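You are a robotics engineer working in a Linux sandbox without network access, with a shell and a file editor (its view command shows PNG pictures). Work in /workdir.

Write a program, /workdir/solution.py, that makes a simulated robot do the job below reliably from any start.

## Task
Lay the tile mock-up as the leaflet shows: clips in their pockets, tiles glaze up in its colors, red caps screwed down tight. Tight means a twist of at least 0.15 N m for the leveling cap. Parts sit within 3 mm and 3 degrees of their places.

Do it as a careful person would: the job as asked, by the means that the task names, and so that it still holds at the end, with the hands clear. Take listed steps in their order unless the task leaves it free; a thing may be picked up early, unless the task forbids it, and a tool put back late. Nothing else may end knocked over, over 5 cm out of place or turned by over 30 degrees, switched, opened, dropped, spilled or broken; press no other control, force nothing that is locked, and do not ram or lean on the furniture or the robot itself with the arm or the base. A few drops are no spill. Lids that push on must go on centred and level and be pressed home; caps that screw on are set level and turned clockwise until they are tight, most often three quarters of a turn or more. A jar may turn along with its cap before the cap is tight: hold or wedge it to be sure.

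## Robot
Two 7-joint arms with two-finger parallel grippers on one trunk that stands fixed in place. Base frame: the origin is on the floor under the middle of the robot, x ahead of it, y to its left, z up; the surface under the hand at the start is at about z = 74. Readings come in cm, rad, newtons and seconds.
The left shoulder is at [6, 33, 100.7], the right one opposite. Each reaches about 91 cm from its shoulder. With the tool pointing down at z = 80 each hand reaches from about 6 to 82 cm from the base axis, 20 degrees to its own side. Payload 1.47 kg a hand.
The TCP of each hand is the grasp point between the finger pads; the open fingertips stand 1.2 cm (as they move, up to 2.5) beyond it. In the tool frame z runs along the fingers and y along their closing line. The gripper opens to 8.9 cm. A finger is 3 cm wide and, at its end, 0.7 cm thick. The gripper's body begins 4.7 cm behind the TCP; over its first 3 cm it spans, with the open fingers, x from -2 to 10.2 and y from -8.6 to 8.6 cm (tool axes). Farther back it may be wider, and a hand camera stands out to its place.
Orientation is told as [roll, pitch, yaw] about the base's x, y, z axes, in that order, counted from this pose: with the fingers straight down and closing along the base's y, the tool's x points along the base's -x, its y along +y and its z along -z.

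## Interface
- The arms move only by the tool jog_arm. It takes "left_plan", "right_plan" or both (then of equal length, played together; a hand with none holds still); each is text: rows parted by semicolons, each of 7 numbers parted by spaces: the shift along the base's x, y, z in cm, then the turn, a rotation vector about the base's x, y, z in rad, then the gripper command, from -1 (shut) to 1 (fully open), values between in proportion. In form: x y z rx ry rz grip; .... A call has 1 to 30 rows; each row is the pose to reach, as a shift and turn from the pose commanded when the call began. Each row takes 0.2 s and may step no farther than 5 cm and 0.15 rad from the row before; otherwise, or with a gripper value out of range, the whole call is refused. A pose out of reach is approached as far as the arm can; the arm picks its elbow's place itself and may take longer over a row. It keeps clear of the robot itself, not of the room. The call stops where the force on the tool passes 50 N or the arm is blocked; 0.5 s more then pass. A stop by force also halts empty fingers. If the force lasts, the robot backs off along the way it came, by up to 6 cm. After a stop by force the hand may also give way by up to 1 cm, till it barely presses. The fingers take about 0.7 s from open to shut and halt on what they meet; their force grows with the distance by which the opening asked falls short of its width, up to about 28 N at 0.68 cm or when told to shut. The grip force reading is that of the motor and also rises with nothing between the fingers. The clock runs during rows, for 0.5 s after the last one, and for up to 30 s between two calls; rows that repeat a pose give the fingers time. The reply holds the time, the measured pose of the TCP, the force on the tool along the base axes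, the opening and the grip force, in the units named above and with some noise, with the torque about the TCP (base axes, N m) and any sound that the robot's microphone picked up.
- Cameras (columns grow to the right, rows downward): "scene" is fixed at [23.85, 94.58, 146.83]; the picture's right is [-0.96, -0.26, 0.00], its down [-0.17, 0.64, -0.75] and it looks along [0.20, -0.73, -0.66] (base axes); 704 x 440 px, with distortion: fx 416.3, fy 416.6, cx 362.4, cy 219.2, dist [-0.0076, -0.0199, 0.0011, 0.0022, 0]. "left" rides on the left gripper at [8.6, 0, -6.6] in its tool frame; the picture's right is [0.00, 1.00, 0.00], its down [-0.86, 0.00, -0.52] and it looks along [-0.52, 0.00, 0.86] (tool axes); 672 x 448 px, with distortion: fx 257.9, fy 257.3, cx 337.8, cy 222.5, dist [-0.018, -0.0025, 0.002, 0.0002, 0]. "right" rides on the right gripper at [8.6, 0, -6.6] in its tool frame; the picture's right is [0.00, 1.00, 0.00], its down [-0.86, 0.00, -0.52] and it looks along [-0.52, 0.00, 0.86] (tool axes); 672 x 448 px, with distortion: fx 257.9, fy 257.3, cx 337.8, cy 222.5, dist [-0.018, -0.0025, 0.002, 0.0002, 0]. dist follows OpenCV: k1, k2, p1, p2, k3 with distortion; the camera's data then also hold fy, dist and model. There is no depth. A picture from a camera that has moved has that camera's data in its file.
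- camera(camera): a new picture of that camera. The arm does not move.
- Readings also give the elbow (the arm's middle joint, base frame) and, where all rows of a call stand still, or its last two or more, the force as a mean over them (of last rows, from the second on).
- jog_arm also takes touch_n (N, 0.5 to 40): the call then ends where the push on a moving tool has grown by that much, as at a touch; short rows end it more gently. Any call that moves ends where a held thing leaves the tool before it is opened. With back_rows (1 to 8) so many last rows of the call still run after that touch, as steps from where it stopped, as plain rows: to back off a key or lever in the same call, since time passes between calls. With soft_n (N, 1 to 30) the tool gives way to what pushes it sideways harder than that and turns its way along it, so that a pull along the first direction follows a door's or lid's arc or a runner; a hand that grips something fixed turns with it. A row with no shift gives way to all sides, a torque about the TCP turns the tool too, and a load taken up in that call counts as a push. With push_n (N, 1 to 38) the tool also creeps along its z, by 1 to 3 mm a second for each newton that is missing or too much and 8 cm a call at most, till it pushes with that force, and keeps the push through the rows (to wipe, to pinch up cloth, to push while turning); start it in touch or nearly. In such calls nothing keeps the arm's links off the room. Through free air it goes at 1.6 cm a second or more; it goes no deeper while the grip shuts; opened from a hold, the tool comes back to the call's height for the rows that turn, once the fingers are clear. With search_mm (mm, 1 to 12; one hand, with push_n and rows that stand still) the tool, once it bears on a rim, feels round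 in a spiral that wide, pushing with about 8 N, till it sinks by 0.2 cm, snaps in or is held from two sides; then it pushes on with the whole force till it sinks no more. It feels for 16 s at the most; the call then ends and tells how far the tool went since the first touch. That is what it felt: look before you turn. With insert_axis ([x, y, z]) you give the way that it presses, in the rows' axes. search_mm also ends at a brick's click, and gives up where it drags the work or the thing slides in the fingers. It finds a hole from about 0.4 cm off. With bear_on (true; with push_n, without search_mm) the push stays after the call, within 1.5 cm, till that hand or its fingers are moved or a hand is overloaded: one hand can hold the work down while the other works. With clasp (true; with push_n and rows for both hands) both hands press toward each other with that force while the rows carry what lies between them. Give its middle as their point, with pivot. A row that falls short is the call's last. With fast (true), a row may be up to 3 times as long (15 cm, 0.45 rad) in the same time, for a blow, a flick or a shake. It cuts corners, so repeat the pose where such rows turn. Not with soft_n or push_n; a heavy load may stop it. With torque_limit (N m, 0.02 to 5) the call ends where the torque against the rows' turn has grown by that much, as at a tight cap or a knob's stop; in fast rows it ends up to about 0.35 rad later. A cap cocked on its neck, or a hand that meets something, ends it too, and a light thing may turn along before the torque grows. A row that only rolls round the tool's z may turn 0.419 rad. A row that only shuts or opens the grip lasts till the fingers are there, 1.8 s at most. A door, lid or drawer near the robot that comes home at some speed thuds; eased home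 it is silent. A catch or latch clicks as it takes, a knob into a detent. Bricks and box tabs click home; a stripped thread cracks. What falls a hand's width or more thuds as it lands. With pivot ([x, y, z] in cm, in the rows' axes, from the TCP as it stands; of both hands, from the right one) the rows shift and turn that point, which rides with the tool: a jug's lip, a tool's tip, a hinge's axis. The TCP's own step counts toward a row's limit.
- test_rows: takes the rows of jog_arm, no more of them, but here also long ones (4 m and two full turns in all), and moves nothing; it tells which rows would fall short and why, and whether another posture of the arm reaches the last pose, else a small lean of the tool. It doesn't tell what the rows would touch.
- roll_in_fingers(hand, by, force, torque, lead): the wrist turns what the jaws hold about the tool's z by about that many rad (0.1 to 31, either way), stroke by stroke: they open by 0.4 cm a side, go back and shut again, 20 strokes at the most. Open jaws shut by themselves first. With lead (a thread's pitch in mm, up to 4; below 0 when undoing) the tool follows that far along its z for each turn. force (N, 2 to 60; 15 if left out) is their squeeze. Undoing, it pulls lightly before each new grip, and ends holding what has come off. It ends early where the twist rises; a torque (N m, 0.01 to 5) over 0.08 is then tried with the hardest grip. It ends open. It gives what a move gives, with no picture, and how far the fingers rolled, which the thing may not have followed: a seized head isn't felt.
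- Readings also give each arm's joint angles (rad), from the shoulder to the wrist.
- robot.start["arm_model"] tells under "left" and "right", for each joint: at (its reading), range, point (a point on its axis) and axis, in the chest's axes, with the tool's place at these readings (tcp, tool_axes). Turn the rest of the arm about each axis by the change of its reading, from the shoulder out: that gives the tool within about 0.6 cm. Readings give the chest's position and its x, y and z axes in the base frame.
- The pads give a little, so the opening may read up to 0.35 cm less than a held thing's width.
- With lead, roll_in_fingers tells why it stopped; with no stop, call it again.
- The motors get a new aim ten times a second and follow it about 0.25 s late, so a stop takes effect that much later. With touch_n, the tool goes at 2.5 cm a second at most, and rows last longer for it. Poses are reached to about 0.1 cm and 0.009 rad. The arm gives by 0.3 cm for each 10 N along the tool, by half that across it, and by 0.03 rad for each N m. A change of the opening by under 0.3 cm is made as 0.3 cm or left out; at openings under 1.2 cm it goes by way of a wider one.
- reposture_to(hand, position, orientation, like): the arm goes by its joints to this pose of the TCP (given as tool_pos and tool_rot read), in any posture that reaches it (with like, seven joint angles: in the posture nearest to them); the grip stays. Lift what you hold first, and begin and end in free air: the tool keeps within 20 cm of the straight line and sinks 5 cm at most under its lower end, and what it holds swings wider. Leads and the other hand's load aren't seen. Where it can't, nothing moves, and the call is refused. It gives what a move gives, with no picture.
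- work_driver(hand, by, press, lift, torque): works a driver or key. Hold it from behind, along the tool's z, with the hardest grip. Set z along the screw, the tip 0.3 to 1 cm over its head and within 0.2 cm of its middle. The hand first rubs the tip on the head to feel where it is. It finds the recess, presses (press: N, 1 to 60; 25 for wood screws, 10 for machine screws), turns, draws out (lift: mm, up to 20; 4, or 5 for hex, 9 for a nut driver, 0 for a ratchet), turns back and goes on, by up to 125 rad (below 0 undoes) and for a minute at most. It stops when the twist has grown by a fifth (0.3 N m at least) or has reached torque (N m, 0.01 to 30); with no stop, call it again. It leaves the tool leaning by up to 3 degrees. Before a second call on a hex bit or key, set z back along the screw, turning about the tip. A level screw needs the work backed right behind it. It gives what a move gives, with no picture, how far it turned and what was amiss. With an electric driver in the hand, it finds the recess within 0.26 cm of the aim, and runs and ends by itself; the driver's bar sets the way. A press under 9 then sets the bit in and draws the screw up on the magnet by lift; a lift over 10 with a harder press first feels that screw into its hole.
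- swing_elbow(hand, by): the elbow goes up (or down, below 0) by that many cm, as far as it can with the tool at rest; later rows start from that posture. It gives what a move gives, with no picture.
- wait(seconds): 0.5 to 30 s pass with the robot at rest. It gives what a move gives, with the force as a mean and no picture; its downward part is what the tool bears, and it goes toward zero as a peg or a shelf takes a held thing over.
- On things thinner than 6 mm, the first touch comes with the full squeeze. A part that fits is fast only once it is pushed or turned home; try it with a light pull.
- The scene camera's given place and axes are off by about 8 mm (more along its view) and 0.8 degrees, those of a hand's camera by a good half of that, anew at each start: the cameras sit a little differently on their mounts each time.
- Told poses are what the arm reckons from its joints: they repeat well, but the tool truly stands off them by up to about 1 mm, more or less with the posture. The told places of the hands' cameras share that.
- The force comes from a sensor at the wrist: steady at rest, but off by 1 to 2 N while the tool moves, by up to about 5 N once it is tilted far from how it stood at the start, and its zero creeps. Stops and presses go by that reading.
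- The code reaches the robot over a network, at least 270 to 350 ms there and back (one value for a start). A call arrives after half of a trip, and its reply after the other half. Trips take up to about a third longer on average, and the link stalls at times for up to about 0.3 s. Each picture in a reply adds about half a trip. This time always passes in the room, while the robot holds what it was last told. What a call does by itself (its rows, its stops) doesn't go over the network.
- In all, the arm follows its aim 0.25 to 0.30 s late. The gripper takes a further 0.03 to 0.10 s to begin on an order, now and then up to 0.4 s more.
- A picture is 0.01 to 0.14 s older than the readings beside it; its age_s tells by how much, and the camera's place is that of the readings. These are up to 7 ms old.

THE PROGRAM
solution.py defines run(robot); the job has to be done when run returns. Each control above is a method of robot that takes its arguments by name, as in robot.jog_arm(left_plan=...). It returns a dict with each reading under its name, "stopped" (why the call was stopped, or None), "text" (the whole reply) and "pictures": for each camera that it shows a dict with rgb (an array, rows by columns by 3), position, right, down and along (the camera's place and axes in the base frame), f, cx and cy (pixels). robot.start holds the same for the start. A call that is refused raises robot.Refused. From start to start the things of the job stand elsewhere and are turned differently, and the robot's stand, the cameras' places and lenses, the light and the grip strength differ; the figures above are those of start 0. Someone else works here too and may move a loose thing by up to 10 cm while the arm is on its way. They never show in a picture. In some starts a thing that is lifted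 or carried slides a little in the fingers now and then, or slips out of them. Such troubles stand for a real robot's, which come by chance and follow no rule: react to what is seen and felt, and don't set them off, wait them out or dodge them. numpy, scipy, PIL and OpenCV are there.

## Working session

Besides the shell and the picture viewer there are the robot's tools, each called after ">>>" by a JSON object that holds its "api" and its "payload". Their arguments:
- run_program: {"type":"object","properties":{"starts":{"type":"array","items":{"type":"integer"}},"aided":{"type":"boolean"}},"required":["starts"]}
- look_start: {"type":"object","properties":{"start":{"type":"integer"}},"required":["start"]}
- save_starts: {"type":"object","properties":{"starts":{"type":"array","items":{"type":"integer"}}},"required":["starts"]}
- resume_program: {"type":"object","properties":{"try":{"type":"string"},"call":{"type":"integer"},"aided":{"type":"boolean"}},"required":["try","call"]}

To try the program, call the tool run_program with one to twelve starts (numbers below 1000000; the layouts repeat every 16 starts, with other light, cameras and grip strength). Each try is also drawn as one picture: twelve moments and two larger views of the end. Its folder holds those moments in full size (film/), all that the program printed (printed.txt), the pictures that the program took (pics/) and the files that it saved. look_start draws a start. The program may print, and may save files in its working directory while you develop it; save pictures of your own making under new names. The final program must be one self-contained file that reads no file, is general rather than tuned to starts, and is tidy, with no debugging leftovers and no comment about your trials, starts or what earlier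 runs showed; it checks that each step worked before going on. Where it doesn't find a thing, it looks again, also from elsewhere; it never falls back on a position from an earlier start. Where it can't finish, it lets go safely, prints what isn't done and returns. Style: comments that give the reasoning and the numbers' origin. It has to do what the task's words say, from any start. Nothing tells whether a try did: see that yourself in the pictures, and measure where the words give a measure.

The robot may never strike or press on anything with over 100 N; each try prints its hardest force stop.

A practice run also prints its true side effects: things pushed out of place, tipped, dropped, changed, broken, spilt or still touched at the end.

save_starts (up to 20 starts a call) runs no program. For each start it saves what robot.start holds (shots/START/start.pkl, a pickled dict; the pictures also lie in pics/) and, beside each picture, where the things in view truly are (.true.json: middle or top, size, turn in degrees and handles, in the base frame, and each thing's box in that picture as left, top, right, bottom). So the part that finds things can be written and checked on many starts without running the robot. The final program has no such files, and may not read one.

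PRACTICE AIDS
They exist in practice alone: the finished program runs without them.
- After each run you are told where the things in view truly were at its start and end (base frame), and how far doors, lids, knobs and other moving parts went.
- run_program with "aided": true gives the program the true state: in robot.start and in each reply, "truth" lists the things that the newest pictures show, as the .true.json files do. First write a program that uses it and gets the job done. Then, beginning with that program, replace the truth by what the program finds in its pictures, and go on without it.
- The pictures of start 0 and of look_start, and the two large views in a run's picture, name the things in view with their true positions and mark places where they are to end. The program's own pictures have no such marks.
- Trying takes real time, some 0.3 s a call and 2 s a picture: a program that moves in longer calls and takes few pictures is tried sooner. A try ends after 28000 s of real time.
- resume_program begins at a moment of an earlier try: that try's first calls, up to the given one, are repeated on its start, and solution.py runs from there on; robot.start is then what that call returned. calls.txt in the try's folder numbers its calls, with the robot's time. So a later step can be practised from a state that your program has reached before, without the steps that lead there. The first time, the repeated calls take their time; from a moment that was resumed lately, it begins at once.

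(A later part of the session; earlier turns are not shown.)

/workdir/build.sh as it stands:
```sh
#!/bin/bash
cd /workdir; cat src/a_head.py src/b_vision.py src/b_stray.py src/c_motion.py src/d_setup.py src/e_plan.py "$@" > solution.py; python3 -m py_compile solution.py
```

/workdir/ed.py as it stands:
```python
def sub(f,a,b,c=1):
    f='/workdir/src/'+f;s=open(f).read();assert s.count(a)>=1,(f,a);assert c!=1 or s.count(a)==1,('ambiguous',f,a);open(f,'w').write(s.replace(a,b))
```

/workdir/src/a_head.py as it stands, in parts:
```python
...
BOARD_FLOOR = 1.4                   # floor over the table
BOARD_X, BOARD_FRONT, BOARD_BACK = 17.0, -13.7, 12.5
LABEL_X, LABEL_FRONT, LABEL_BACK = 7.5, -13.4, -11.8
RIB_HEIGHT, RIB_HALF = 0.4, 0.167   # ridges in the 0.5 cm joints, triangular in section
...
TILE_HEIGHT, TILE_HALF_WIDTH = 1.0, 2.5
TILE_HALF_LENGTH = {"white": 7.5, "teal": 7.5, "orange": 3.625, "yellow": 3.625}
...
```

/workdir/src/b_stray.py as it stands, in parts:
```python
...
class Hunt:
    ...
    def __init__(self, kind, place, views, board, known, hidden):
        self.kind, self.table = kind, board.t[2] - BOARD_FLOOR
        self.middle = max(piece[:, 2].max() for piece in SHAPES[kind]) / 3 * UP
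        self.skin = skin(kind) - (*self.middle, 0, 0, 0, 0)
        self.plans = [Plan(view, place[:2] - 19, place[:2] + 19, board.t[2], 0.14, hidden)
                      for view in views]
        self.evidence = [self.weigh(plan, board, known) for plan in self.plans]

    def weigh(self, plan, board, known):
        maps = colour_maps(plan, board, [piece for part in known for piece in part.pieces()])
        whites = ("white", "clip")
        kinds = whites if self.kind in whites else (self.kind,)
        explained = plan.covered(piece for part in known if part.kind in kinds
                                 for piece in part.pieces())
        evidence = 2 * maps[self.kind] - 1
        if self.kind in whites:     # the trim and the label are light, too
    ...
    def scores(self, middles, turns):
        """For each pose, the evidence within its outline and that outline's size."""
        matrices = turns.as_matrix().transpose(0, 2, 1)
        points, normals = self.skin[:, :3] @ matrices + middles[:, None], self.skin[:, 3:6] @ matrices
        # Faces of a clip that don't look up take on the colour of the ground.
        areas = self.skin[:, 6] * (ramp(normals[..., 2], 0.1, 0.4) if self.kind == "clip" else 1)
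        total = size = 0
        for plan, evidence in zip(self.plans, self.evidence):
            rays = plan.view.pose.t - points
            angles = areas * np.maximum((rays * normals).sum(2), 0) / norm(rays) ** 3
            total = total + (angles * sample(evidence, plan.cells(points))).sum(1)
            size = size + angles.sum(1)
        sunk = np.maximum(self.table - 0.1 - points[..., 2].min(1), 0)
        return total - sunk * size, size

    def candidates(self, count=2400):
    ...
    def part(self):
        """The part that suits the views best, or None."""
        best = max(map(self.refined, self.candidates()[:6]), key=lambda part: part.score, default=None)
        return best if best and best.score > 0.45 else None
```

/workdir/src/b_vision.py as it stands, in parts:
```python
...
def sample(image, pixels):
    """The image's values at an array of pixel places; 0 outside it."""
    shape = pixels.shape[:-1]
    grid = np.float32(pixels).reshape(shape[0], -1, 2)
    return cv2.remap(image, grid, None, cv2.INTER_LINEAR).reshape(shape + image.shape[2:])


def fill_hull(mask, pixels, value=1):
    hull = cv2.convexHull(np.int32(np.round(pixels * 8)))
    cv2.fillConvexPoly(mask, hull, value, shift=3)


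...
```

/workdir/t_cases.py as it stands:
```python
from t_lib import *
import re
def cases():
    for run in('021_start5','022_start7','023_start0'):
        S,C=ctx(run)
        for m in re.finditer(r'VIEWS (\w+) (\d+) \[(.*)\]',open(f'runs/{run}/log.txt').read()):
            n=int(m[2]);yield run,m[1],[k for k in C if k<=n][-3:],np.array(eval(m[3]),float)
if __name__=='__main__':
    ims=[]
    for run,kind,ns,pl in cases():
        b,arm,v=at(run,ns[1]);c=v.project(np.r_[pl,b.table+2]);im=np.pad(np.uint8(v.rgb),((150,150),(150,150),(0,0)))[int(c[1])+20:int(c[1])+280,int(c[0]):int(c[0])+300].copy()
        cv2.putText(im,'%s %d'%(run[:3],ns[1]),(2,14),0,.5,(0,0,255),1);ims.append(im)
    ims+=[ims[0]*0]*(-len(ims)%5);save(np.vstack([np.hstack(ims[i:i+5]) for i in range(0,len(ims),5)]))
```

View /workdir/v/a.png

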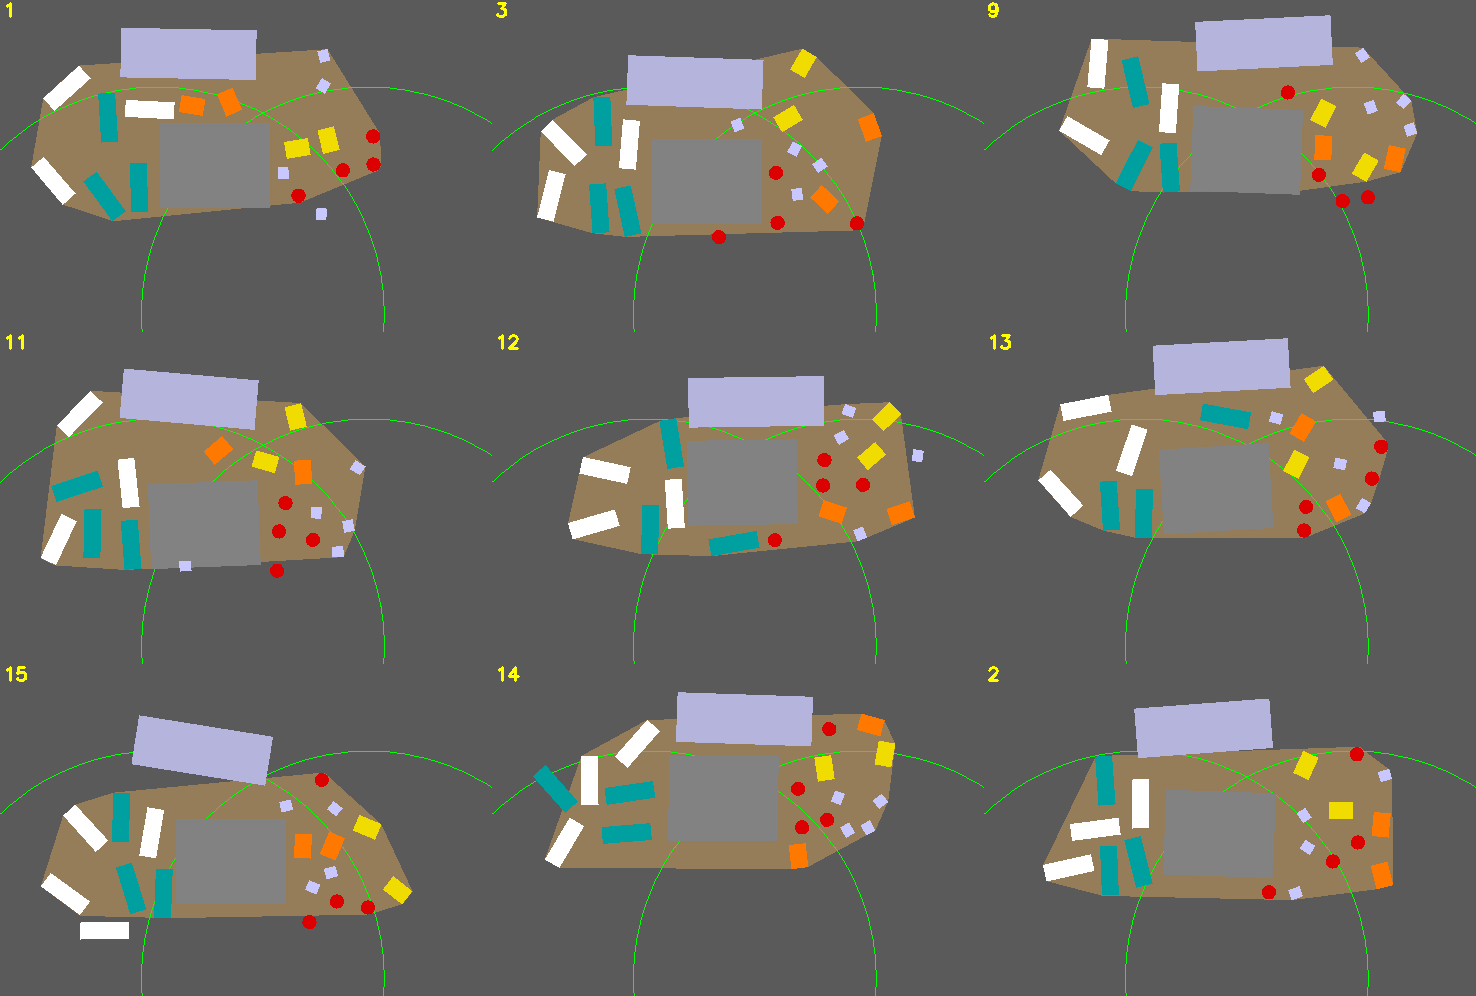

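```bash
cd /workdir && grep -E "STEP|load |INSPECT|LOST|SETBACK" runs/018_start5/log.txt | cut -c1-190 | head -70; echo; grep -h INSPECT runs/018_start0/log.txt runs/018_start7/log.txt | cut -c1-190
```

```text
STEP 0 clip [-3.9  5.5 -0.4] call 39 cpu 13
   load clip [ 0.01  0.03 -0.09] r[-0.3  0.1  0. ] mid [ 0.02  0.06 -0.09] sh1.00 n16 [0.5  0.13 0.11] TRUE [ 0.21 -0.03 -0.04] tilt0
   load clip [ 0.01 -0.05 -0.16] r[ 0.5 -0.3 -0. ] mid [-0.01 -0.08 -0.16] sh0.73 n11 [0.5  0.18 0.12] TRUE [ 0.24 -0.05 -0.06] tilt0
   load clip [ 0.01 -0.04 -0.08] r[ 0.4 -0.2  0. ] mid [-0.01 -0.07 -0.08] sh1.00 n15 [0.5  0.14 0.12] TRUE [ 0.23 -0.06 -0.02] tilt0
INSPECT clip [-0.1  -0.06  0.03] r[-0.  -0.1  0.2] sh1.00 flat [-0.09 -0.06  0.  ] r[0.  0.  0.2] sh1.00 n26
STEP 1 clip [11.6  5.5 -0.4] call 55 cpu 14
   load clip [-0.    0.02 -0.06] r[-0.2  0.2  0.1] mid [ 0.01  0.03 -0.06] sh1.00 n17 [0.5  0.09 0.11] TRUE [ 0.08 -0.04 -0.07] tilt0
   load clip [ 0.   -0.03 -0.14] r[ 0.3 -1.5 -0. ] mid [-0.11 -0.05 -0.14] sh0.67 n12 [0.5  0.14 0.11] TRUE [ 0.15 -0.01 -0.07] tilt0
   load clip [ 0.   -0.06 -0.04] r[ 0.5 -1.2  0.1] mid [-0.08 -0.09 -0.04] sh1.00 n18 [0.5  0.09 0.1 ] TRUE [0.17 0.01 0.03] tilt0
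INSPECT clip [-0.03 -0.04 -0.08] r[-0.4 -0.6 -0.2] sh1.00 flat [-0.08 -0.04  0.  ] r[ 0.  0. -0.] sh1.00 n34
STEP 2 clip [-11.6  -5.5  -0.4] call 70 cpu 15
   load clip [ 0.   -0.   -0.09] r[0.  0.2 0. ] mid [ 0.02 -0.   -0.09] sh1.00 n16 [0.5  0.09 0.11] TRUE [ 0.21 -0.02 -0.07] tilt0
   load clip [-0.   -0.05 -0.13] r[ 0.5 -1.6 -0. ] mid [-0.12 -0.08 -0.13] sh0.78 n14 [0.5  0.11 0.1 ] TRUE [ 0.12 -0.07 -0.06] tilt1
   load clip [ 0.   -0.02 -0.06] r[ 0.2 -0.1  0. ] mid [-0.   -0.04 -0.06] sh1.00 n18 [0.5  0.08 0.1 ] TRUE [ 0.2  -0.02  0.03] tilt0
   load clip [ 0.   -0.04 -0.04] r[ 0.4 -0.7  0. ] mid [-0.05 -0.07 -0.04] sh1.00 n17 [0.5  0.09 0.11] TRUE [ 0.13 -0.01 -0.08] tilt0
INSPECT clip [ 0.1   0.02 -0.02] r[ 0.1  0.1 -0. ] sh1.00 flat [0.09 0.02 0.  ] r[ 0.  0. -0.] sh1.00 n34
STEP 3 clip [ 3.9 -5.5 -0.4] call 87 cpu 16
   load clip [-0.    0.03 -0.16] r[-0.3 -0.2  0. ] mid [-0.02  0.05 -0.16] sh1.00 n18 [0.5  0.08 0.1 ] TRUE [ 0.1  -0.02 -0.07] tilt0
   load clip [-0.   -0.06 -0.19] r[ 0.6 -1.4 -0. ] mid [-0.1  -0.1  -0.19] sh0.81 n13 [0.5  0.11 0.11] TRUE [ 0.08 -0.05 -0.11] tilt1
   load clip [ 0.   -0.05 -0.21] r[ 0.5  0.4 -0. ] mid [ 0.03 -0.08 -0.21] sh1.00 n17 [0.5  0.09 0.1 ] TRUE [ 0.14 -0.01 -0.18] tilt0
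   load clip [ 0.   -0.04 -0.14] r[ 0.4  0.1 -0. ] mid [ 0.01 -0.07 -0.14] sh1.00 n17 [0.5  0.09 0.11] TRUE [ 0.16 -0.07 -0.16] tilt0
INSPECT clip [ 0.05 -0.04 -0.01] r[-0.1 -0.2  0.2] sh1.00 flat [ 0.05 -0.04  0.  ] r[0.  0.  0.2] sh1.00 n34
STEP 4 yellow [-11.625   8.25    0.   ] call 104 cpu 17
   load yellow [-0.01  0.01 -0.05] r[0.  0.6 0.1] mid [ 0.01  0.01 -0.03] sh0.98 n51 [0.03 0.07 0.02] TRUE [ 0.11 -0.09  0.05] tilt0
   load yellow [-0.17  0.07  0.45] r[-0.2 -3.8 -0.1] mid [-0.29  0.08  0.36] sh0.98 n58 [0.02 0.04 0.02] TRUE [-0.14 -0.06  0.31] tilt2
   load yellow [-0.18  0.04  0.34] r[-0.1 -1.2 -0.1] mid [-0.23  0.05  0.31] sh1.00 n58 [0.02 0.04 0.01] TRUE [-0.12  0.    0.31] tilt2
INSPECT yellow [0.02 0.03 0.06] r[ 0.9  1.2 -0. ] sh0.89 flat [0.03 0.01 0.  ] r[0.  0.  0.3] sh0.92 n68
STEP 5 orange [11.625  8.25   0.   ] call 120 cpu 18
   load orange [-0.05 -0.03  0.15] r[ 0.3 -2.9  0. ] mid [-0.14 -0.04  0.15] sh1.00 n46 [0.11 0.12 0.02] TRUE [ 0.   -0.01 -0.02] tilt0
   load orange [-0.18 -0.03  0.16] r[ 0.3 -3.2 -0.1] mid [-0.28 -0.04  0.16] sh1.00 n47 [0.08 0.08 0.01] TRUE [-0.14 -0.06  0.02] tilt0
   load orange [-0.08  0.02  0.12] r[-0.1 -2.9 -0.1] mid [-0.18  0.02  0.12] sh1.00 n46 [0.09 0.1  0.01] TRUE [-0.01  0.    0.02] tilt0
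INSPECT orange [-0.02  0.02  0.04] r[-1.1  0.6  0.2] sh0.89 flat [-0.02 -0.04  0.  ] r[0.  0.  0.2] sh0.80 n59
STEP 6 white [0.   8.25 0.  ] call 135 cpu 19
   load white [ 0.01  0.02 -0.06] r[ 0.1  0.1 -0.2] mid [ 0.02  0.02 -0.06] sh0.96 n91 [0.01 0.01 0.  ] TRUE [-0.03  0.04 -0.02] tilt0
   load white [-0.07 -0.01 -0.01] r[ 0.   0.1 -0.3] mid [-0.07 -0.02 -0.01] sh0.98 n94 [0.01 0.01 0.  ] TRUE [-0.06 -0.    0.02] tilt0
   load white [-0.02  0.03 -0.01] r[-0.1  0.1 -0.2] mid [-0.02  0.03 -0.01] sh0.99 n94 [0.01 0.01 0.  ] TRUE [-0.03  0.04  0.03] tilt0
INSPECT white [ 0.   -0.04  0.12] r[ 0.2 -0.4 -0.1] sh1.00 flat [-0.03 -0.04  0.  ] r[ 0.   0.  -0.1] sh1.00 n126
STEP 7 white [-7.75  2.75  0.  ] call 151 cpu 21
   load white [ 0.05  0.02 -0.04] r[ 0.  0. -0.] mid [ 0.05  0.02 -0.04] sh1.00 n95 [0.01 0.01 0.  ] TRUE [ 0.04  0.02 -0.02] tilt0
   load white [0.07 0.08 0.  ] r[-0.1  0.2 -0. ] mid [0.07 0.08 0.  ] sh1.00 n95 [0.01 0.01 0.  ] TRUE [0.05 0.04 0.04] tilt0
   load white [-0.01  0.03  0.01] r[-0.   0.1 -0.1] mid [-0.01  0.03  0.01] sh1.00 n96 [0.01 0.01 0.  ] TRUE [-0.    0.01 -0.04] tilt0
   load white [ 0.05  0.04 -0.07] r[-0.   0.1 -0.1] mid [ 0.05  0.04 -0.07] sh1.00 n95 [0.01 0.02 0.  ] TRUE [ 0.06 -0.03 -0.04] tilt0
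   load white [ 0.05  0.02 -0.08] r[-0.   0.2 -0. ] mid [ 0.06  0.02 -0.08] sh1.00 n95 [0.01 0.02 0.  ] TRUE [ 0.07  0.03 -0.04] tilt0
SETBACK the board isn't where it was
   load white [ 0.01  0.02 -0.05] r[-0.   0.1  0.1] mid [ 0.02  0.02 -0.05] sh1.00 n94 [0.01 0.02 0.  ] TRUE [ 0.   -0.01 -0.06] tilt0
   load white [ 0.03  0.04 -0.08] r[-0.1  0.2  0.1] mid [ 0.04  0.05 -0.08] sh1.00 n95 [0.01 0.02 0.  ] TRUE [ 0.06 -0.04 -0.07] tilt0
SETBACK the board isn't where it was
   load white [0.07 0.06 0.  ] r[-0.1  0.1  0. ] mid [0.07 0.06 0.  ] sh1.00 n96 [0.01 0.01 0.  ] TRUE [ 0.07 -0.    0.01] tilt0
   load white [-0.06  0.02 -0.04] r[-0.2  0.2  0. ] mid [-0.05  0.03 -0.04] sh1.00 n96 [0.01 0.02 0.  ] TRUE [-0.07  0.02 -0.02] tilt0
   load white [-0.04  0.02 -0.03] r[-0.2  0.2  0.1] mid [-0.03  0.03 -0.03] sh0.99 n96 [0.01 0.02 0.  ] TRUE [-0.02 -0.02 -0.01] tilt0
   load white [-0.07  0.01 -0.07] r[-0.2  0.1  0.2] mid [-0.06  0.03 -0.07] sh1.00 n95 [0.01 0.02 0.  ] TRUE [-0.05 -0.   -0.06] tilt0
   load white [-0.01  0.01 -0.07] r[-0.2  0.2  0.1] mid [ 0.    0.02 -0.07] sh0.96 n93 [0.01 0.02 0.  ] TRUE [ 0.04  0.03 -0.07] tilt0
SETBACK the board isn't where it was
   load white [-0.03  0.   -0.03] r[-0.3  0.1  0.1] mid [-0.03  0.01 -0.03] sh0.99 n96 [0.01 0.02 0.  ] TRUE [-0.04 -0.06 -0.05] tilt0
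   load white [-0.03  0.03 -0.07] r[-0.3  0.2  0.1] mid [-0.03  0.05 -0.07] sh0.97 n91 [0.01 0.02 0.  ] TRUE [-0.03  0.   -0.04] tilt0
SETBACK the board isn't where it was
   load white [ 0.02 -0.01 -0.11] r[-0.1  0.3  0.1] mid [ 0.03 -0.01 -0.11] sh0.99 n95 [0.01 0.02 0.  ] TRUE [-0.   -0.05 -0.06] tilt0
   load white [-0.04  0.01 -0.04] r[0.  0.2 0. ] mid [-0.03  0.01 -0.04] sh1.00 n95 [0.01 0.02 0.  ] TRUE [-0.02 -0.04 -0.02] tilt0
   load white [-0.02  0.05 -0.01] r[-0.1  0.1  0.1] mid [-0.02  0.05 -0.01] sh1.00 n96 [0.01 0.02 0.  ] TRUE [-0.    0.01 -0.04] tilt0
   load white [-0.02  0.05 -0.05] r[-0.1  0.1 -0. ] mid [-0.01  0.06 -0.05] sh0.98 n92 [0.01 0.02 0.  ] TRUE [0.03 0.06 0.  ] tilt0
   load white [ 0.01  0.01 -0.07] r[0.1 0.1 0.1] mid [ 0.01  0.   -0.07] sh0.99 n94 [0.01 0.02 0.  ] TRUE [ 0.01 -0.07 -0.04] tilt0
SETBACK the board isn't where it was
   load white [-0.    0.01 -0.03] r[0.  0.1 0.1] mid [ 0.    0.01 -0.03] sh0.99 n96 [0.01 0.02 0.  ] TRUE [-0.05  0.01 -0.02] tilt0
   load white [-0.01  0.03 -0.  ] r[0.  0.2 0.1] mid [-0.    0.03 -0.  ] sh0.96 n91 [0.01 0.02 0.  ] TRUE [ 0.02 -0.04 -0.02] tilt0
SETBACK the board isn't where it was
   load white [0.   0.08 0.  ] r[-0.1  0.2  0.1] mid [0.01 0.09 0.  ] sh0.99 n95 [0.01 0.02 0.  ] TRUE [-0.01  0.09 -0.02] tilt0
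   load white [ 0.01  0.03 -0.04] r[-0.1  0.1  0.1] mid [ 0.02  0.04 -0.04] sh1.00 n97 [0.01 0.02 0.  ] TRUE [ 0.06  0.04 -0.02] tilt0
   load white [-0.01  0.01  0.01] r[0.  0.1 0.1] mid [-0.01  0.01  0.01] sh0.99 n96 [0.01 0.02 0.  ] TRUE [-0.02 -0.05  0.04] tilt0
   load white [-0.09  0.08  0.01] r[-0.2  0.   0. ] mid [-0.09  0.09  0.01] sh1.00 n97 [0.01 0.02 0.  ] TRUE [-0.03  0.05 -0.01] tilt0
   load white [ 0.03  0.07 -0.  ] r[-0.2  0.1 -0. ] mid [ 0.03  0.08 -0.  ] sh1.00 n96 [0.01 0.02 0.  ] TRUE [ 0.03  0.   -0.03] tilt0

INSPECT clip [-0.05  0.04 -0.01] r[ 1.3 -1.   0.6] sh1.00 flat [-0.04  0.03  0.  ] r[0.  0.  0.4] sh1.00 n35
INSPECT clip [-0.06  0.   -0.01] r[-0.5  0.2 -0.2] sh1.00 flat [-0.05  0.    0.  ] r[ 0.   0.  -0.3] sh1.00 n35
INSPECT clip [ 0.02 -0.04 -0.04] r[-0.3  0.7 -0.1] sh1.00 flat [-0.02 -0.03  0.  ] r[ 0.   0.  -0.1] sh1.00 n34
INSPECT clip [-0.04 -0.05 -0.01] r[ 0.9  0.6 -0.4] sh1.00 flat [-0.06 -0.05  0.  ] r[ 0.   0.  -0.7] sh1.00 n34
INSPECT yellow [ 0.02 -0.01  0.  ] r[ 0.4 -0.2  0.3] sh0.97 flat [ 0.02 -0.02  0.  ] r[0.  0.  0.2] sh0.93 n69
INSPECT orange [-0.    0.06  0.08] r[-1.3 -0.   0.4] sh0.97 flat [-0.   -0.07  0.  ] r[0.  0.  0.3] sh0.86 n64
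INSPECT white [-0.03  0.02  0.01] r[ 0.4 -0.3 -0.1] sh0.99 flat [-0.03  0.02  0.  ] r[ 0.   0.  -0.1] sh0.99 n125
INSPECT white [ 0.01 -0.04  0.02] r[ 0.3 -0.4 -0.3] sh0.99 flat [ 0.   -0.04  0.  ] r[ 0.   0.  -0.3] sh0.99 n125
INSPECT teal [ 0.01 -0.01 -0.02] r[ 0.3 -0.1 -0.1] sh1.00 flat [ 0.01 -0.01  0.  ] r[ 0.  0. -0.] sh1.00 n126
INSPECT orange [-0.02  0.02  0.04] r[ 1.  -0.4 -0.1] sh1.00 flat [-0.01 -0.02  0.  ] r[ 0.   0.  -0.1] sh0.82 n61
INSPECT yellow [0.04 0.05 0.04] r[ 1.2  0.2 -0. ] sh1.00 flat [0.04 0.01 0.  ] r[ 0.   0.  -0.1] sh0.92 n68
INSPECT teal [ 0.03 -0.01  0.01] r[-0.  -0.   0.1] sh1.00 flat [ 0.03 -0.01  0.  ] r[0.  0.  0.1] sh1.00 n126
INSPECT teal [-0.03 -0.    0.03] r[-0.  -0.1 -0. ] sh1.00 flat [-0.03 -0.    0.  ] r[ 0.  0. -0.] sh1.00 n126
INSPECT white [-0.05  0.02  0.05] r[ 0.1 -0.3  0.1] sh0.97 flat [-0.06  0.01  0.  ] r[0.  0.  0.1] sh0.97 n122
INSPECT cap [ 0.01  0.02 -0.05] r[ 0.1 -0.2 -0. ] sh0.96 flat [0.04 0.04 0.  ] r[0. 0. 0.] sh0.97 n92
INSPECT cap [-0.04  0.03  0.  ] r[ 0.3 -0.2  0. ] sh0.95 flat [-0.04  0.02  0.  ] r[0. 0. 0.] sh0.94 n88
INSPECT cap [0.01 0.08 0.07] r[ 0.2 -0.1  0. ] sh0.95 flat [-0.03  0.02  0.  ] r[0. 0. 0.] sh0.93 n88
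INSPECT cap [-0.04  0.01  0.05] r[ 0.2 -0.3 -0. ] sh0.97 flat [-0.09  0.03  0.  ] r[0. 0. 0.] sh0.96 n90
INSPECT clip [ 0.01 -0.01 -0.07] r[-0.4  0.5 -0.3] sh1.00 flat [-0.05 -0.01  0.  ] r[ 0.   0.  -0.2] sh1.00 n35
INSPECT clip [-0.04 -0.07  0.02] r[-0.3  0.5 -0.1] sh1.00 flat [-0.03 -0.07  0.  ] r[0. 0. 0.] sh1.00 n34
INSPECT clip [-0.   -0.   -0.05] r[-0.1  1.  -0.5] sh1.00 flat [-0.06  0.    0.  ] r[ 0.   0.  -0.4] sh1.00 n34
INSPECT clip [ 0.05 -0.03 -0.02] r[ 1.4  0.4 -0.8] sh1.00 flat [ 0.03 -0.04  0.  ] r[ 0.   0.  -1.2] sh1.00 n35
INSPECT yellow [0.02 0.06 0.03] r[-0.5 -0.1  0.4] sh0.86 flat [0.02 0.03 0.  ] r[0.  0.  0.2] sh0.84 n62
INSPECT orange [-0.02  0.06  0.1 ] r[ 1.  -0.2 -0.3] sh0.86 flat [-0.01 -0.01  0.  ] r[ 0.   0.  -0.4] sh0.86 n64
INSPECT white [0.   0.01 0.02] r[-0.4 -0.4  0. ] sh1.00 flat [-0.01  0.01  0.  ] r[0. 0. 0.] sh0.97 n122
INSPECT white [-0.05 -0.04  0.01] r[ 0.2 -0.5 -0.1] sh0.99 flat [-0.06 -0.04  0.  ] r[ 0.   0.  -0.1] sh0.98 n124
INSPECT teal [ 0.   -0.01  0.01] r[-0.3 -0.2 -0. ] sh1.00 flat [-0.   -0.01  0.  ] r[ 0.  0. -0.] sh0.99 n125
INSPECT orange [ 0.01 -0.02  0.01] r[ 1.1 -0.4 -0.2] sh0.95 flat [ 0.01 -0.03  0.  ] r[ 0.   0.  -0.3] sh0.81 n60
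INSPECT yellow [0.02 0.06 0.09] r[ 0.8  0.5 -0.7] sh1.00 flat [ 0.03 -0.01  0.  ] r[ 0.   0.  -0.7] sh1.00 n74
INSPECT teal [-0.06  0.06 -0.02] r[-0.1 -0.1 -0.6] sh0.99 flat [-0.05  0.06  0.  ] r[ 0.   0.  -0.6] sh0.98 n124
INSPECT teal [-0.   -0.01 -0.03] r[ 0.1 -0.3  0.1] sh1.00 flat [-0.   -0.01  0.  ] r[0.  0.  0.1] sh0.99 n125
INSPECT white [-0.04  0.    0.04] r[ 0.2 -0.4  0.1] sh0.99 flat [-0.05  0.    0.  ] r[0.  0.  0.1] sh1.00 n126
INSPECT cap [0.02 0.01 0.01] r[-0.3  0.4 -0. ] sh0.96 flat [0.03 0.02 0.  ] r[0. 0. 0.] sh0.95 n88
INSPECT cap [-0.03 -0.03 -0.02] r[ 0.3 -0.4 -0. ] sh0.91 flat [-0.03 -0.03  0.  ] r[0. 0. 0.] sh0.91 n86
```

```bash
cd /workdir && grep -E "STEP|load |LOST|SETBACK" runs/018_start7/log.txt | cut -c1-170 | head -90
```

```text
STEP 0 clip [-3.9  5.5 -0.4] call 63 cpu 21
   load clip [-0.    0.02 -0.05] r[-0.2 -0.   0.1] mid [-0.    0.03 -0.05] sh1.00 n19 [0.5  0.08 0.1 ] TRUE [ 0.11 -0.05 -0.07] tilt0
   load clip [ 0.   -0.02 -0.12] r[ 0.2 -1.2 -0. ] mid [-0.09 -0.04 -0.12] sh0.59 n10 [0.5  0.17 0.12] TRUE [ 0.15  0.01 -0.04] tilt0
   load clip [ 0.   -0.03 -0.  ] r[0.3 0.3 0.1] mid [ 0.02 -0.06 -0.  ] sh1.00 n18 [0.5  0.08 0.1 ] TRUE [ 0.09 -0.01 -0.08] tilt0
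STEP 1 clip [11.6  5.5 -0.4] call 78 cpu 22
   load clip [ 0.    0.02 -0.08] r[-0.2 -1.3  0. ] mid [-0.09  0.04 -0.08] sh1.00 n16 [0.5  0.09 0.11] TRUE [ 0.18 -0.   -0.07] tilt0
   load clip [ 0.   -0.04 -0.11] r[ 0.4 -1.6 -0. ] mid [-0.12 -0.07 -0.11] sh0.65 n11 [0.5  0.14 0.12] TRUE [ 0.18 -0.04 -0.04] tilt0
   load clip [ 0.   -0.02 -0.08] r[0.2 0.3 0.1] mid [ 0.03 -0.04 -0.08] sh1.00 n18 [0.5  0.08 0.1 ] TRUE [ 0.13 -0.02 -0.09] tilt0
STEP 2 clip [-11.6  -5.5  -0.4] call 93 cpu 22
   load clip [-0.   -0.   -0.05] r[0.  0.6 0.1] mid [ 0.04 -0.   -0.05] sh1.00 n17 [0.5  0.08 0.11] TRUE [ 0.08 -0.01 -0.07] tilt0
   load clip [-0.    0.   -0.01] r[-0.  -0.   0.1] mid [-0.    0.01 -0.01] sh0.65 n11 [0.5  0.12 0.12] TRUE [0.1  0.06 0.03] tilt0
   load clip [ 0.   -0.03  0.  ] r[0.3 0.7 0. ] mid [ 0.06 -0.05  0.  ] sh1.00 n17 [0.5  0.08 0.11] TRUE [ 0.03  0.01 -0.08] tilt0
STEP 3 clip [ 3.9 -5.5 -0.4] call 107 cpu 23
   load clip [-0.    0.03 -0.04] r[-0.3 -0.2  0. ] mid [-0.02  0.05 -0.04] sh1.00 n17 [0.5  0.09 0.11] TRUE [-0.03 -0.04 -0.07] tilt0
   load clip [-0.01 -0.05  0.09] r[ 0.5 -1.1 -0. ] mid [-0.08 -0.09  0.09] sh0.82 n14 [0.5  0.1  0.11] TRUE [ 0.08 -0.01  0.15] tilt0
   load clip [ 0.   -0.04  0.14] r[ 0.3 -0.1  0. ] mid [-0.01 -0.06  0.14] sh1.00 n18 [0.5  0.08 0.1 ] TRUE [0.08 0.05 0.18] tilt0
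STEP 4 yellow [-11.625   8.25    0.   ] call 123 cpu 24
   load yellow [-0.05  0.01  0.2 ] r[-0.2 -3.   0. ] mid [-0.15  0.01  0.2 ] sh1.00 n46 [0.09 0.09 0.01] TRUE [ 0.04  0.02 -0.02] tilt0
   load yellow [0.11 0.   0.04] r[-0.2 -2.3  0.1] mid [0.03 0.01 0.04] sh1.00 n44 [0.32 0.35 0.05] TRUE [-0.12  0.12 -0.02] tilt0
   load yellow [0.13 0.   0.06] r[-0.1 -2.1  0.2] mid [0.06 0.   0.06] sh1.00 n44 [0.32 0.35 0.05] TRUE [-0.06  0.03  0.04] tilt0
STEP 5 orange [11.625  8.25   0.   ] call 140 cpu 25
   load orange [0.12 0.   0.05] r[-0.2 -2.1  0.2] mid [0.05 0.01 0.05] sh1.00 n44 [0.31 0.36 0.05] TRUE [ 0.05 -0.07 -0.02] tilt0
   load orange [0.11 0.   0.03] r[-0.2 -2.4  0.2] mid [0.03 0.01 0.03] sh1.00 n44 [0.31 0.36 0.05] TRUE [0.03 0.04 0.  ] tilt0
   load orange [0.12 0.   0.04] r[-0.2 -2.4  0.1] mid [0.04 0.01 0.04] sh1.00 n44 [0.31 0.36 0.05] TRUE [ 0.08 -0.1  -0.01] tilt0
STEP 6 white [0.   8.25 0.  ] call 156 cpu 26
   load white [-0.01  0.   -0.04] r[-0.2  0.1  0.2] mid [-0.01  0.01 -0.04] sh0.98 n94 [0.01 0.01 0.  ] TRUE [-0.11  0.07 -0.02] tilt0
   load white [-0.05  0.   -0.  ] r[-0.2  0.2  0.1] mid [-0.04  0.01 -0.  ] sh1.00 n97 [0.01 0.01 0.  ] TRUE [-0.01  0.03 -0.02] tilt0
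   load white [-0.03 -0.02 -0.01] r[-0.   0.2  0.1] mid [-0.02 -0.01 -0.01] sh1.00 n97 [0.01 0.01 0.  ] TRUE [ 0.02  0.07 -0.06] tilt0
STEP 7 white [-7.75  2.75  0.  ] call 172 cpu 28
   load white [ 0.04  0.02 -0.01] r[-0.1 -0.   0.3] mid [ 0.04  0.03 -0.01] sh0.97 n93 [0.01 0.01 0.  ] TRUE [-0.15  0.04 -0.02] tilt0
   load white [-0.08 -0.    0.25] r[-0.1  0.2  0.2] mid [-0.07  0.01  0.25] sh1.00 n97 [0.01 0.01 0.  ] TRUE [0.01 0.04 0.21] tilt0
   load white [-0.11  0.    0.26] r[-0.2  0.2  0.3] mid [-0.1   0.01  0.26] sh0.99 n96 [0.01 0.01 0.  ] TRUE [-0.1   0.08  0.27] tilt0
STEP 8 teal [7.75 2.75 0.  ] call 189 cpu 30
   load teal [-0.01  0.01  0.  ] r[-0.1  0.1  0.3] mid [-0.01  0.01  0.  ] sh1.00 n98 [0.01 0.01 0.  ] TRUE [-0.08  0.08 -0.02] tilt0
   load teal [-0.09  0.05  0.04] r[-0.3  0.2  0.2] mid [-0.08  0.06  0.04] sh1.00 n96 [0.01 0.01 0.  ] TRUE [-0.03  0.13 -0.01] tilt0
   load teal [-0.02  0.03  0.06] r[-0.2  0.1  0.4] mid [-0.02  0.04  0.06] sh1.00 n98 [0.01 0.01 0.  ] TRUE [-0.03  0.06 -0.03] tilt0
STEP 9 orange [-11.625  -2.75    0.   ] call 204 cpu 32
   load orange [ 0.   -0.01  0.14] r[-0.1 -3.2  0.3] mid [-0.11 -0.    0.14] sh1.00 n45 [0.17 0.19 0.03] TRUE [ 0.05 -0.01 -0.02] tilt0
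   load orange [-0.05  0.02  0.03] r[-0.1 -2.7  0.1] mid [-0.15  0.02  0.03] sh1.00 n46 [0.09 0.1  0.01] TRUE [-0.03 -0.   -0.08] tilt0
   load orange [-0.03  0.03  0.07] r[-0.2 -3.   0.3] mid [-0.14  0.03  0.07] sh1.00 n46 [0.09 0.1  0.01] TRUE [-0.06  0.01 -0.04] tilt0
STEP 10 yellow [11.625 -2.75   0.   ] call 220 cpu 33
   load yellow [0.08 0.01 0.1 ] r[-0.  -2.9  0.1] mid [-0.02  0.01  0.11] sh0.98 n46 [0.08 0.09 0.01] TRUE [ 0.07 -0.02 -0.02] tilt0
   load yellow [0.04 0.   0.12] r[-0.1 -2.8  0.1] mid [-0.06  0.01  0.12] sh1.00 n46 [0.08 0.09 0.01] TRUE [ 0.14 -0.08 -0.02] tilt1
   load yellow [0.01 0.01 0.19] r[-0.1 -3.4 -0. ] mid [-0.11  0.01  0.19] sh0.93 n42 [0.16 0.18 0.03] TRUE [ 0.06 -0.06 -0.01] tilt0
STEP 11 teal [ 0.   -2.75  0.  ] call 235 cpu 34
   load teal [-0.03 -0.02  0.02] r[-0.   0.1 -0.1] mid [-0.03 -0.02  0.02] sh0.99 n96 [0.01 0.01 0.  ] TRUE [-0.06  0.11 -0.02] tilt0
LOST the teal slipped out of the left hand [52.61 24.42 82.72]
   load teal [-0.03 -0.01  0.01] r[-0.2  0.1  0.2] mid [-0.02 -0.    0.01] sh1.00 n97 [0.01 0.01 0.  ] TRUE [-0.04  0.08 -0.02] tilt0
   load teal [-0.02  0.    0.11] r[-0.1 -0.   0.2] mid [-0.02  0.01  0.11] sh0.98 n96 [0.01 0.01 0.  ] TRUE [ 0.04  0.02 -0.02] tilt0
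   load teal [-0.07  0.01 -0.  ] r[-0.1  0.1  0.1] mid [-0.06  0.01 -0.  ] sh1.00 n96 [0.01 0.01 0.  ] TRUE [-0.05  0.06 -0.08] tilt0
STEP 12 teal [-7.75 -8.25  0.  ] call 265 cpu 41
   load teal [ 0.02 -0.01  0.01] r[0.1 0.1 0.2] mid [ 0.02 -0.01  0.01] sh1.00 n97 [0.01 0.01 0.  ] TRUE [-0.01  0.06 -0.02] tilt0
   load teal [0.04 0.02 0.05] r[0.1 0.1 0.3] mid [0.04 0.01 0.05] sh1.00 n97 [0.01 0.01 0.  ] TRUE [ 0.03  0.   -0.04] tilt0
   load teal [0.02 0.03 0.03] r[0.1 0.1 0.2] mid [0.02 0.03 0.03] sh0.99 n97 [0.01 0.01 0.  ] TRUE [ 0.    0.09 -0.07] tilt0
STEP 13 white [ 7.75 -8.25  0.  ] call 280 cpu 43
   load white [-0.03  0.01 -0.04] r[-0.1  0.2  0.2] mid [-0.02  0.01 -0.04] sh1.00 n96 [0.01 0.01 0.  ] TRUE [-0.01  0.07 -0.02] tilt0
LOST the white slipped out of the left hand [54.31 46.74 82.69]
   load white [ 0.    0.01 -0.03] r[-0.1  0.1  0.2] mid [ 0.01  0.02 -0.03] sh1.00 n96 [0.01 0.01 0.  ] TRUE [-0.03  0.05 -0.02] tilt0
   load white [-0.05  0.04  0.01] r[-0.   0.1  0.3] mid [-0.04  0.04  0.01] sh0.95 n91 [0.01 0.01 0.  ] TRUE [-0.05  0.1  -0.03] tilt0
   load white [-0.03  0.08 -0.19] r[-0.1  1.2  0.4] mid [ 0.02  0.08 -0.19] sh0.84 n81 [0.01 0.01 0.  ] TRUE [ 0.01  0.13 -0.03] tilt0
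STEP 14 cap [-3.9  5.5  1. ] call 308 cpu 49
   load cap [-0.02  0.02 -0.06] r[-0.4  0.5  0. ] mid [ 0.01  0.04 -0.06] sh0.99 n67 [0.04 0.03 0.01] TRUE [  0.04 -23.84  -0.57] tilt0
   load cap [ 0.02 -0.11 -0.08] r[-0.   0.6 -0. ] mid [ 0.06 -0.11 -0.08] sh0.99 n67 [0.04 0.03 0.01] TRUE [ 0.02 -0.04  4.45] tilt0
   load cap [-0.01 -0.04 -0.08] r[ 0.   0.1 -0. ] mid [-0.01 -0.05 -0.08] sh0.93 n62 [0.04 0.03 0.01] TRUE [0.1  0.03 1.57] tilt1
STEP 15 cap [11.6  5.5  1. ] call 325 cpu 50
   load cap [-0.02  0.02 -0.03] r[-0.   0.4  0. ] mid [-0.    0.02 -0.03] sh1.00 n66 [0.04 0.03 0.01] TRUE [-4.14 -7.58  0.04] tilt0
   load cap [-0.01 -0.06 -0.05] r[ 0.1  0.7 -0. ] mid [ 0.04 -0.07 -0.05] sh0.99 n67 [0.04 0.03 0.01] TRUE [0.06 0.11 4.39] tilt0
   load cap [ 0.   -0.02 -0.02] r[ 0.2  0.5 -0. ] mid [ 0.04 -0.04 -0.02] sh0.94 n63 [0.04 0.03 0.01] TRUE [ 0.12 -0.01  1.7 ] tilt0
STEP 16 cap [-11.6  -5.5   1. ] call 340 cpu 50
   load cap [ 0.04 -0.02 -0.06] r[ 0.1 -0.1  0. ] mid [ 0.03 -0.02 -0.06] sh0.89 n59 [0.04 0.03 0.01] TRUE [ 0.12 -0.04 -0.07] tilt0
   load cap [ 0.07 -0.06 -0.11] r[0.1 0.6 0. ] mid [ 0.1  -0.06 -0.11] sh0.98 n65 [0.04 0.03 0.01] TRUE [ 0.07 -0.    0.  ] tilt0
   load cap [ 0.09 -0.06 -0.05] r[0.2 0.4 0. ] mid [ 0.12 -0.07 -0.05] sh0.97 n66 [0.04 0.03 0.01] TRUE [ 0.16 -0.02  0.01] tilt0
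```

```bash
cd /workdir && python3 - <<'EOF'
from ed import sub
sub('b_stray.py','''        self.kind, self.table = kind, board.t[2] - BOARD_FLOOR
''','''        self.kind = kind
''')
sub('b_stray.py','''        self.evidence = [self.weigh(plan, board, known) for plan in self.plans]
''','''        self.evidence = [self.weigh(plan, board, known) for plan in self.plans]
        # The ground's height; within 3 mm of a step it may be that of either side.
        plan = self.plans[0]
        ground = np.full_like(plan.seen, board.t[2] - BOARD_FLOOR)
        pieces = [piece for part in known for piece in part.pieces() if part.pose.tilt < 0.1]
        for piece in sorted([board(BOARD_SHAPE)] + pieces, key=lambda piece: piece[:, 2].max()):
            fill_hull(ground, (piece[:, :2] - plan.low) / plan.step, piece[:, 2].max())
        self.ground = np.dstack([change(ground, np.ones((5, 5))) for change in (cv2.erode, cv2.dilate)])
''')
sub('b_stray.py','''        sunk = np.maximum(self.table - 0.1 - points[..., 2].min(1), 0)
        return total - sunk * size, size
''','''        # A part neither sinks into what is under it nor floats, though a rib may bear it.
        ground = sample(self.ground, (points[..., :2] - plan.low) / plan.step)
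        over_low, over_high = (points[..., 2:] - ground).min(1).T
        rest = TILE_HEIGHT if self.kind in TILE_HALF_LENGTH else 0      # only its top is listed
        amiss = np.maximum(rest - 0.45 - over_low, 0) + np.maximum(over_high - rest - 0.5, 0)
        return total - 0.5 * amiss * size, size
''')
sub('a_head.py','''LABEL_X, LABEL_FRONT''','''BOARD_SHAPE = np.array(list(product((-BOARD_X, BOARD_X), (BOARD_FRONT, BOARD_BACK), (-BOARD_FLOOR, 0))))
LABEL_X, LABEL_FRONT''')
EOF
python3 t_hunt.py
```

```text
021 19 clip raw 0.98 (44.38 -3.23 76.19 y3.6 t5.7) s0.42 | mid [44.26 -3.07 78.13] T leveling clip [49.6, 1.2, 77.6] 101.0 10 1.2s
021 36 cap raw 0.74 (53.74 -56.28 75.94 y42.4 t78.1) s0.75 | mid [ 52.99 -55.19  75.66] T leveling clip [55.2, -36.7, 75.9] 27.0 0 0.9s
021 53 white raw 0.91 (48.91 17.96 75.78 y-170.6 t0.2) s0.98 | mid [48.91 17.96 76.28] T wall tile [48.9, 18.0, 76.3] 9.0 0 1.2s
021 70 clip raw 0.97 (30.42 -44.71 76.25 y-1.2 t63.7) s0.98 | mid [ 32.   -43.95  77.11] T leveling clip [43.4, -39.4, 75.9] 27.0 0 0.9s
021 86 teal raw 0.93 (59.88 27.13 75.53 y51.2 t11.8) s0.98 | mid [59.89 27.23 76.02] T wall tile [59.9, 27.2, 76.1] 50.0 12 1.1s
021 102 orange raw 0.96 (60.98 0.45 75.63 y94.4 t4.1) s0.97 | mid [60.97  0.42 76.13] T half tile [61.1, 0.4, 76.2] -86.0 4 0.7s
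021 120 cap raw 0.85 (51.14 6.19 77.42 y123.2 t75.4) s0.86 | mid [50.44  5.09 77.08] T leveling clip [49.6, 1.2, 77.6] 101.0 10 0.9s
022 15 white raw 0.50 (43.43 5.95 76.16 y18.9 t4.8) s1.00 | mid [43.43  5.91 76.66] T wall tile [43.3, 5.8, 76.7] -161.0 5 1.2s
022 31 teal raw 0.68 (38.92 -8.04 75.70 y-162.8 t0.4) s0.99 | mid [38.92 -8.03 76.2 ] T wall tile [39.0, -8.0, 76.3] 18.0 0 1.1s
022 47 cap raw 0.92 (58.53 -16.33 76.63 y-137.7 t6.5) s0.92 | mid [ 58.53 -16.49  75.29] T half tile [63.8, -20.5, 74.5] 84.0 0 0.9s
022 64 cap raw 0.91 (51.11 11.70 77.03 y15.8 t18.6) s0.97 | mid [51.48 11.92 78.31] T leveling cap [51.4, 11.9, 78.3] -128.0 19 1.0s
022 80 teal raw 0.89 (47.04 27.88 73.91 y-131.1 t0.3) s1.00 | mid [47.04 27.88 74.41] T wall tile [47.0, 27.8, 74.5] 49.0 0 1.2s
022 96 cap raw 0.92 (43.10 -28.24 73.99 y-109.9 t0.1) s1.00 | mid [ 43.1  -28.24  75.34] T leveling clip [48.4, -11.6, 76.9] 90.0 0 1.0s
023 14 clip raw 0.74 (45.98 14.64 75.73 y10.2 t11.3) s1.00 | mid [46.36 14.63 77.64] T leveling clip [46.3, 14.7, 77.6] -169.0 10 1.2s
023 31 clip raw 0.63 (36.91 -3.37 75.43 y69.4 t2.7) s1.00 | mid [37.   -3.35 77.38] T leveling clip [37.0, -3.3, 77.3] -110.0 0 1.1s
023 47 white raw 0.98 (48.27 3.68 75.77 y143.8 t0.2) s1.00 | mid [48.27  3.68 76.27] T wall tile [48.3, 3.7, 76.3] -36.0 0 1.1s
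023 63 white raw 0.74 (37.01 22.51 75.77 y-153.2 t10.4) s1.00 | mid [37.01 22.6  76.26] T wall tile [37.0, 22.6, 76.3] 26.0 10 1.1s
023 80 yellow raw 0.81 (28.75 -15.93 74.91 y126.2 t0.8) s1.00 | mid [ 28.76 -15.93  75.41] T half tile [28.8, -15.9, 75.5] -54.0 0 0.7s
023 97 clip raw 0.73 (42.02 -35.24 74.01 y80.6 t1.1) s1.00 | mid [ 42.02 -35.21  75.96] T leveling clip [42.1, -35.2, 75.9] 81.0 0 1.1s
```

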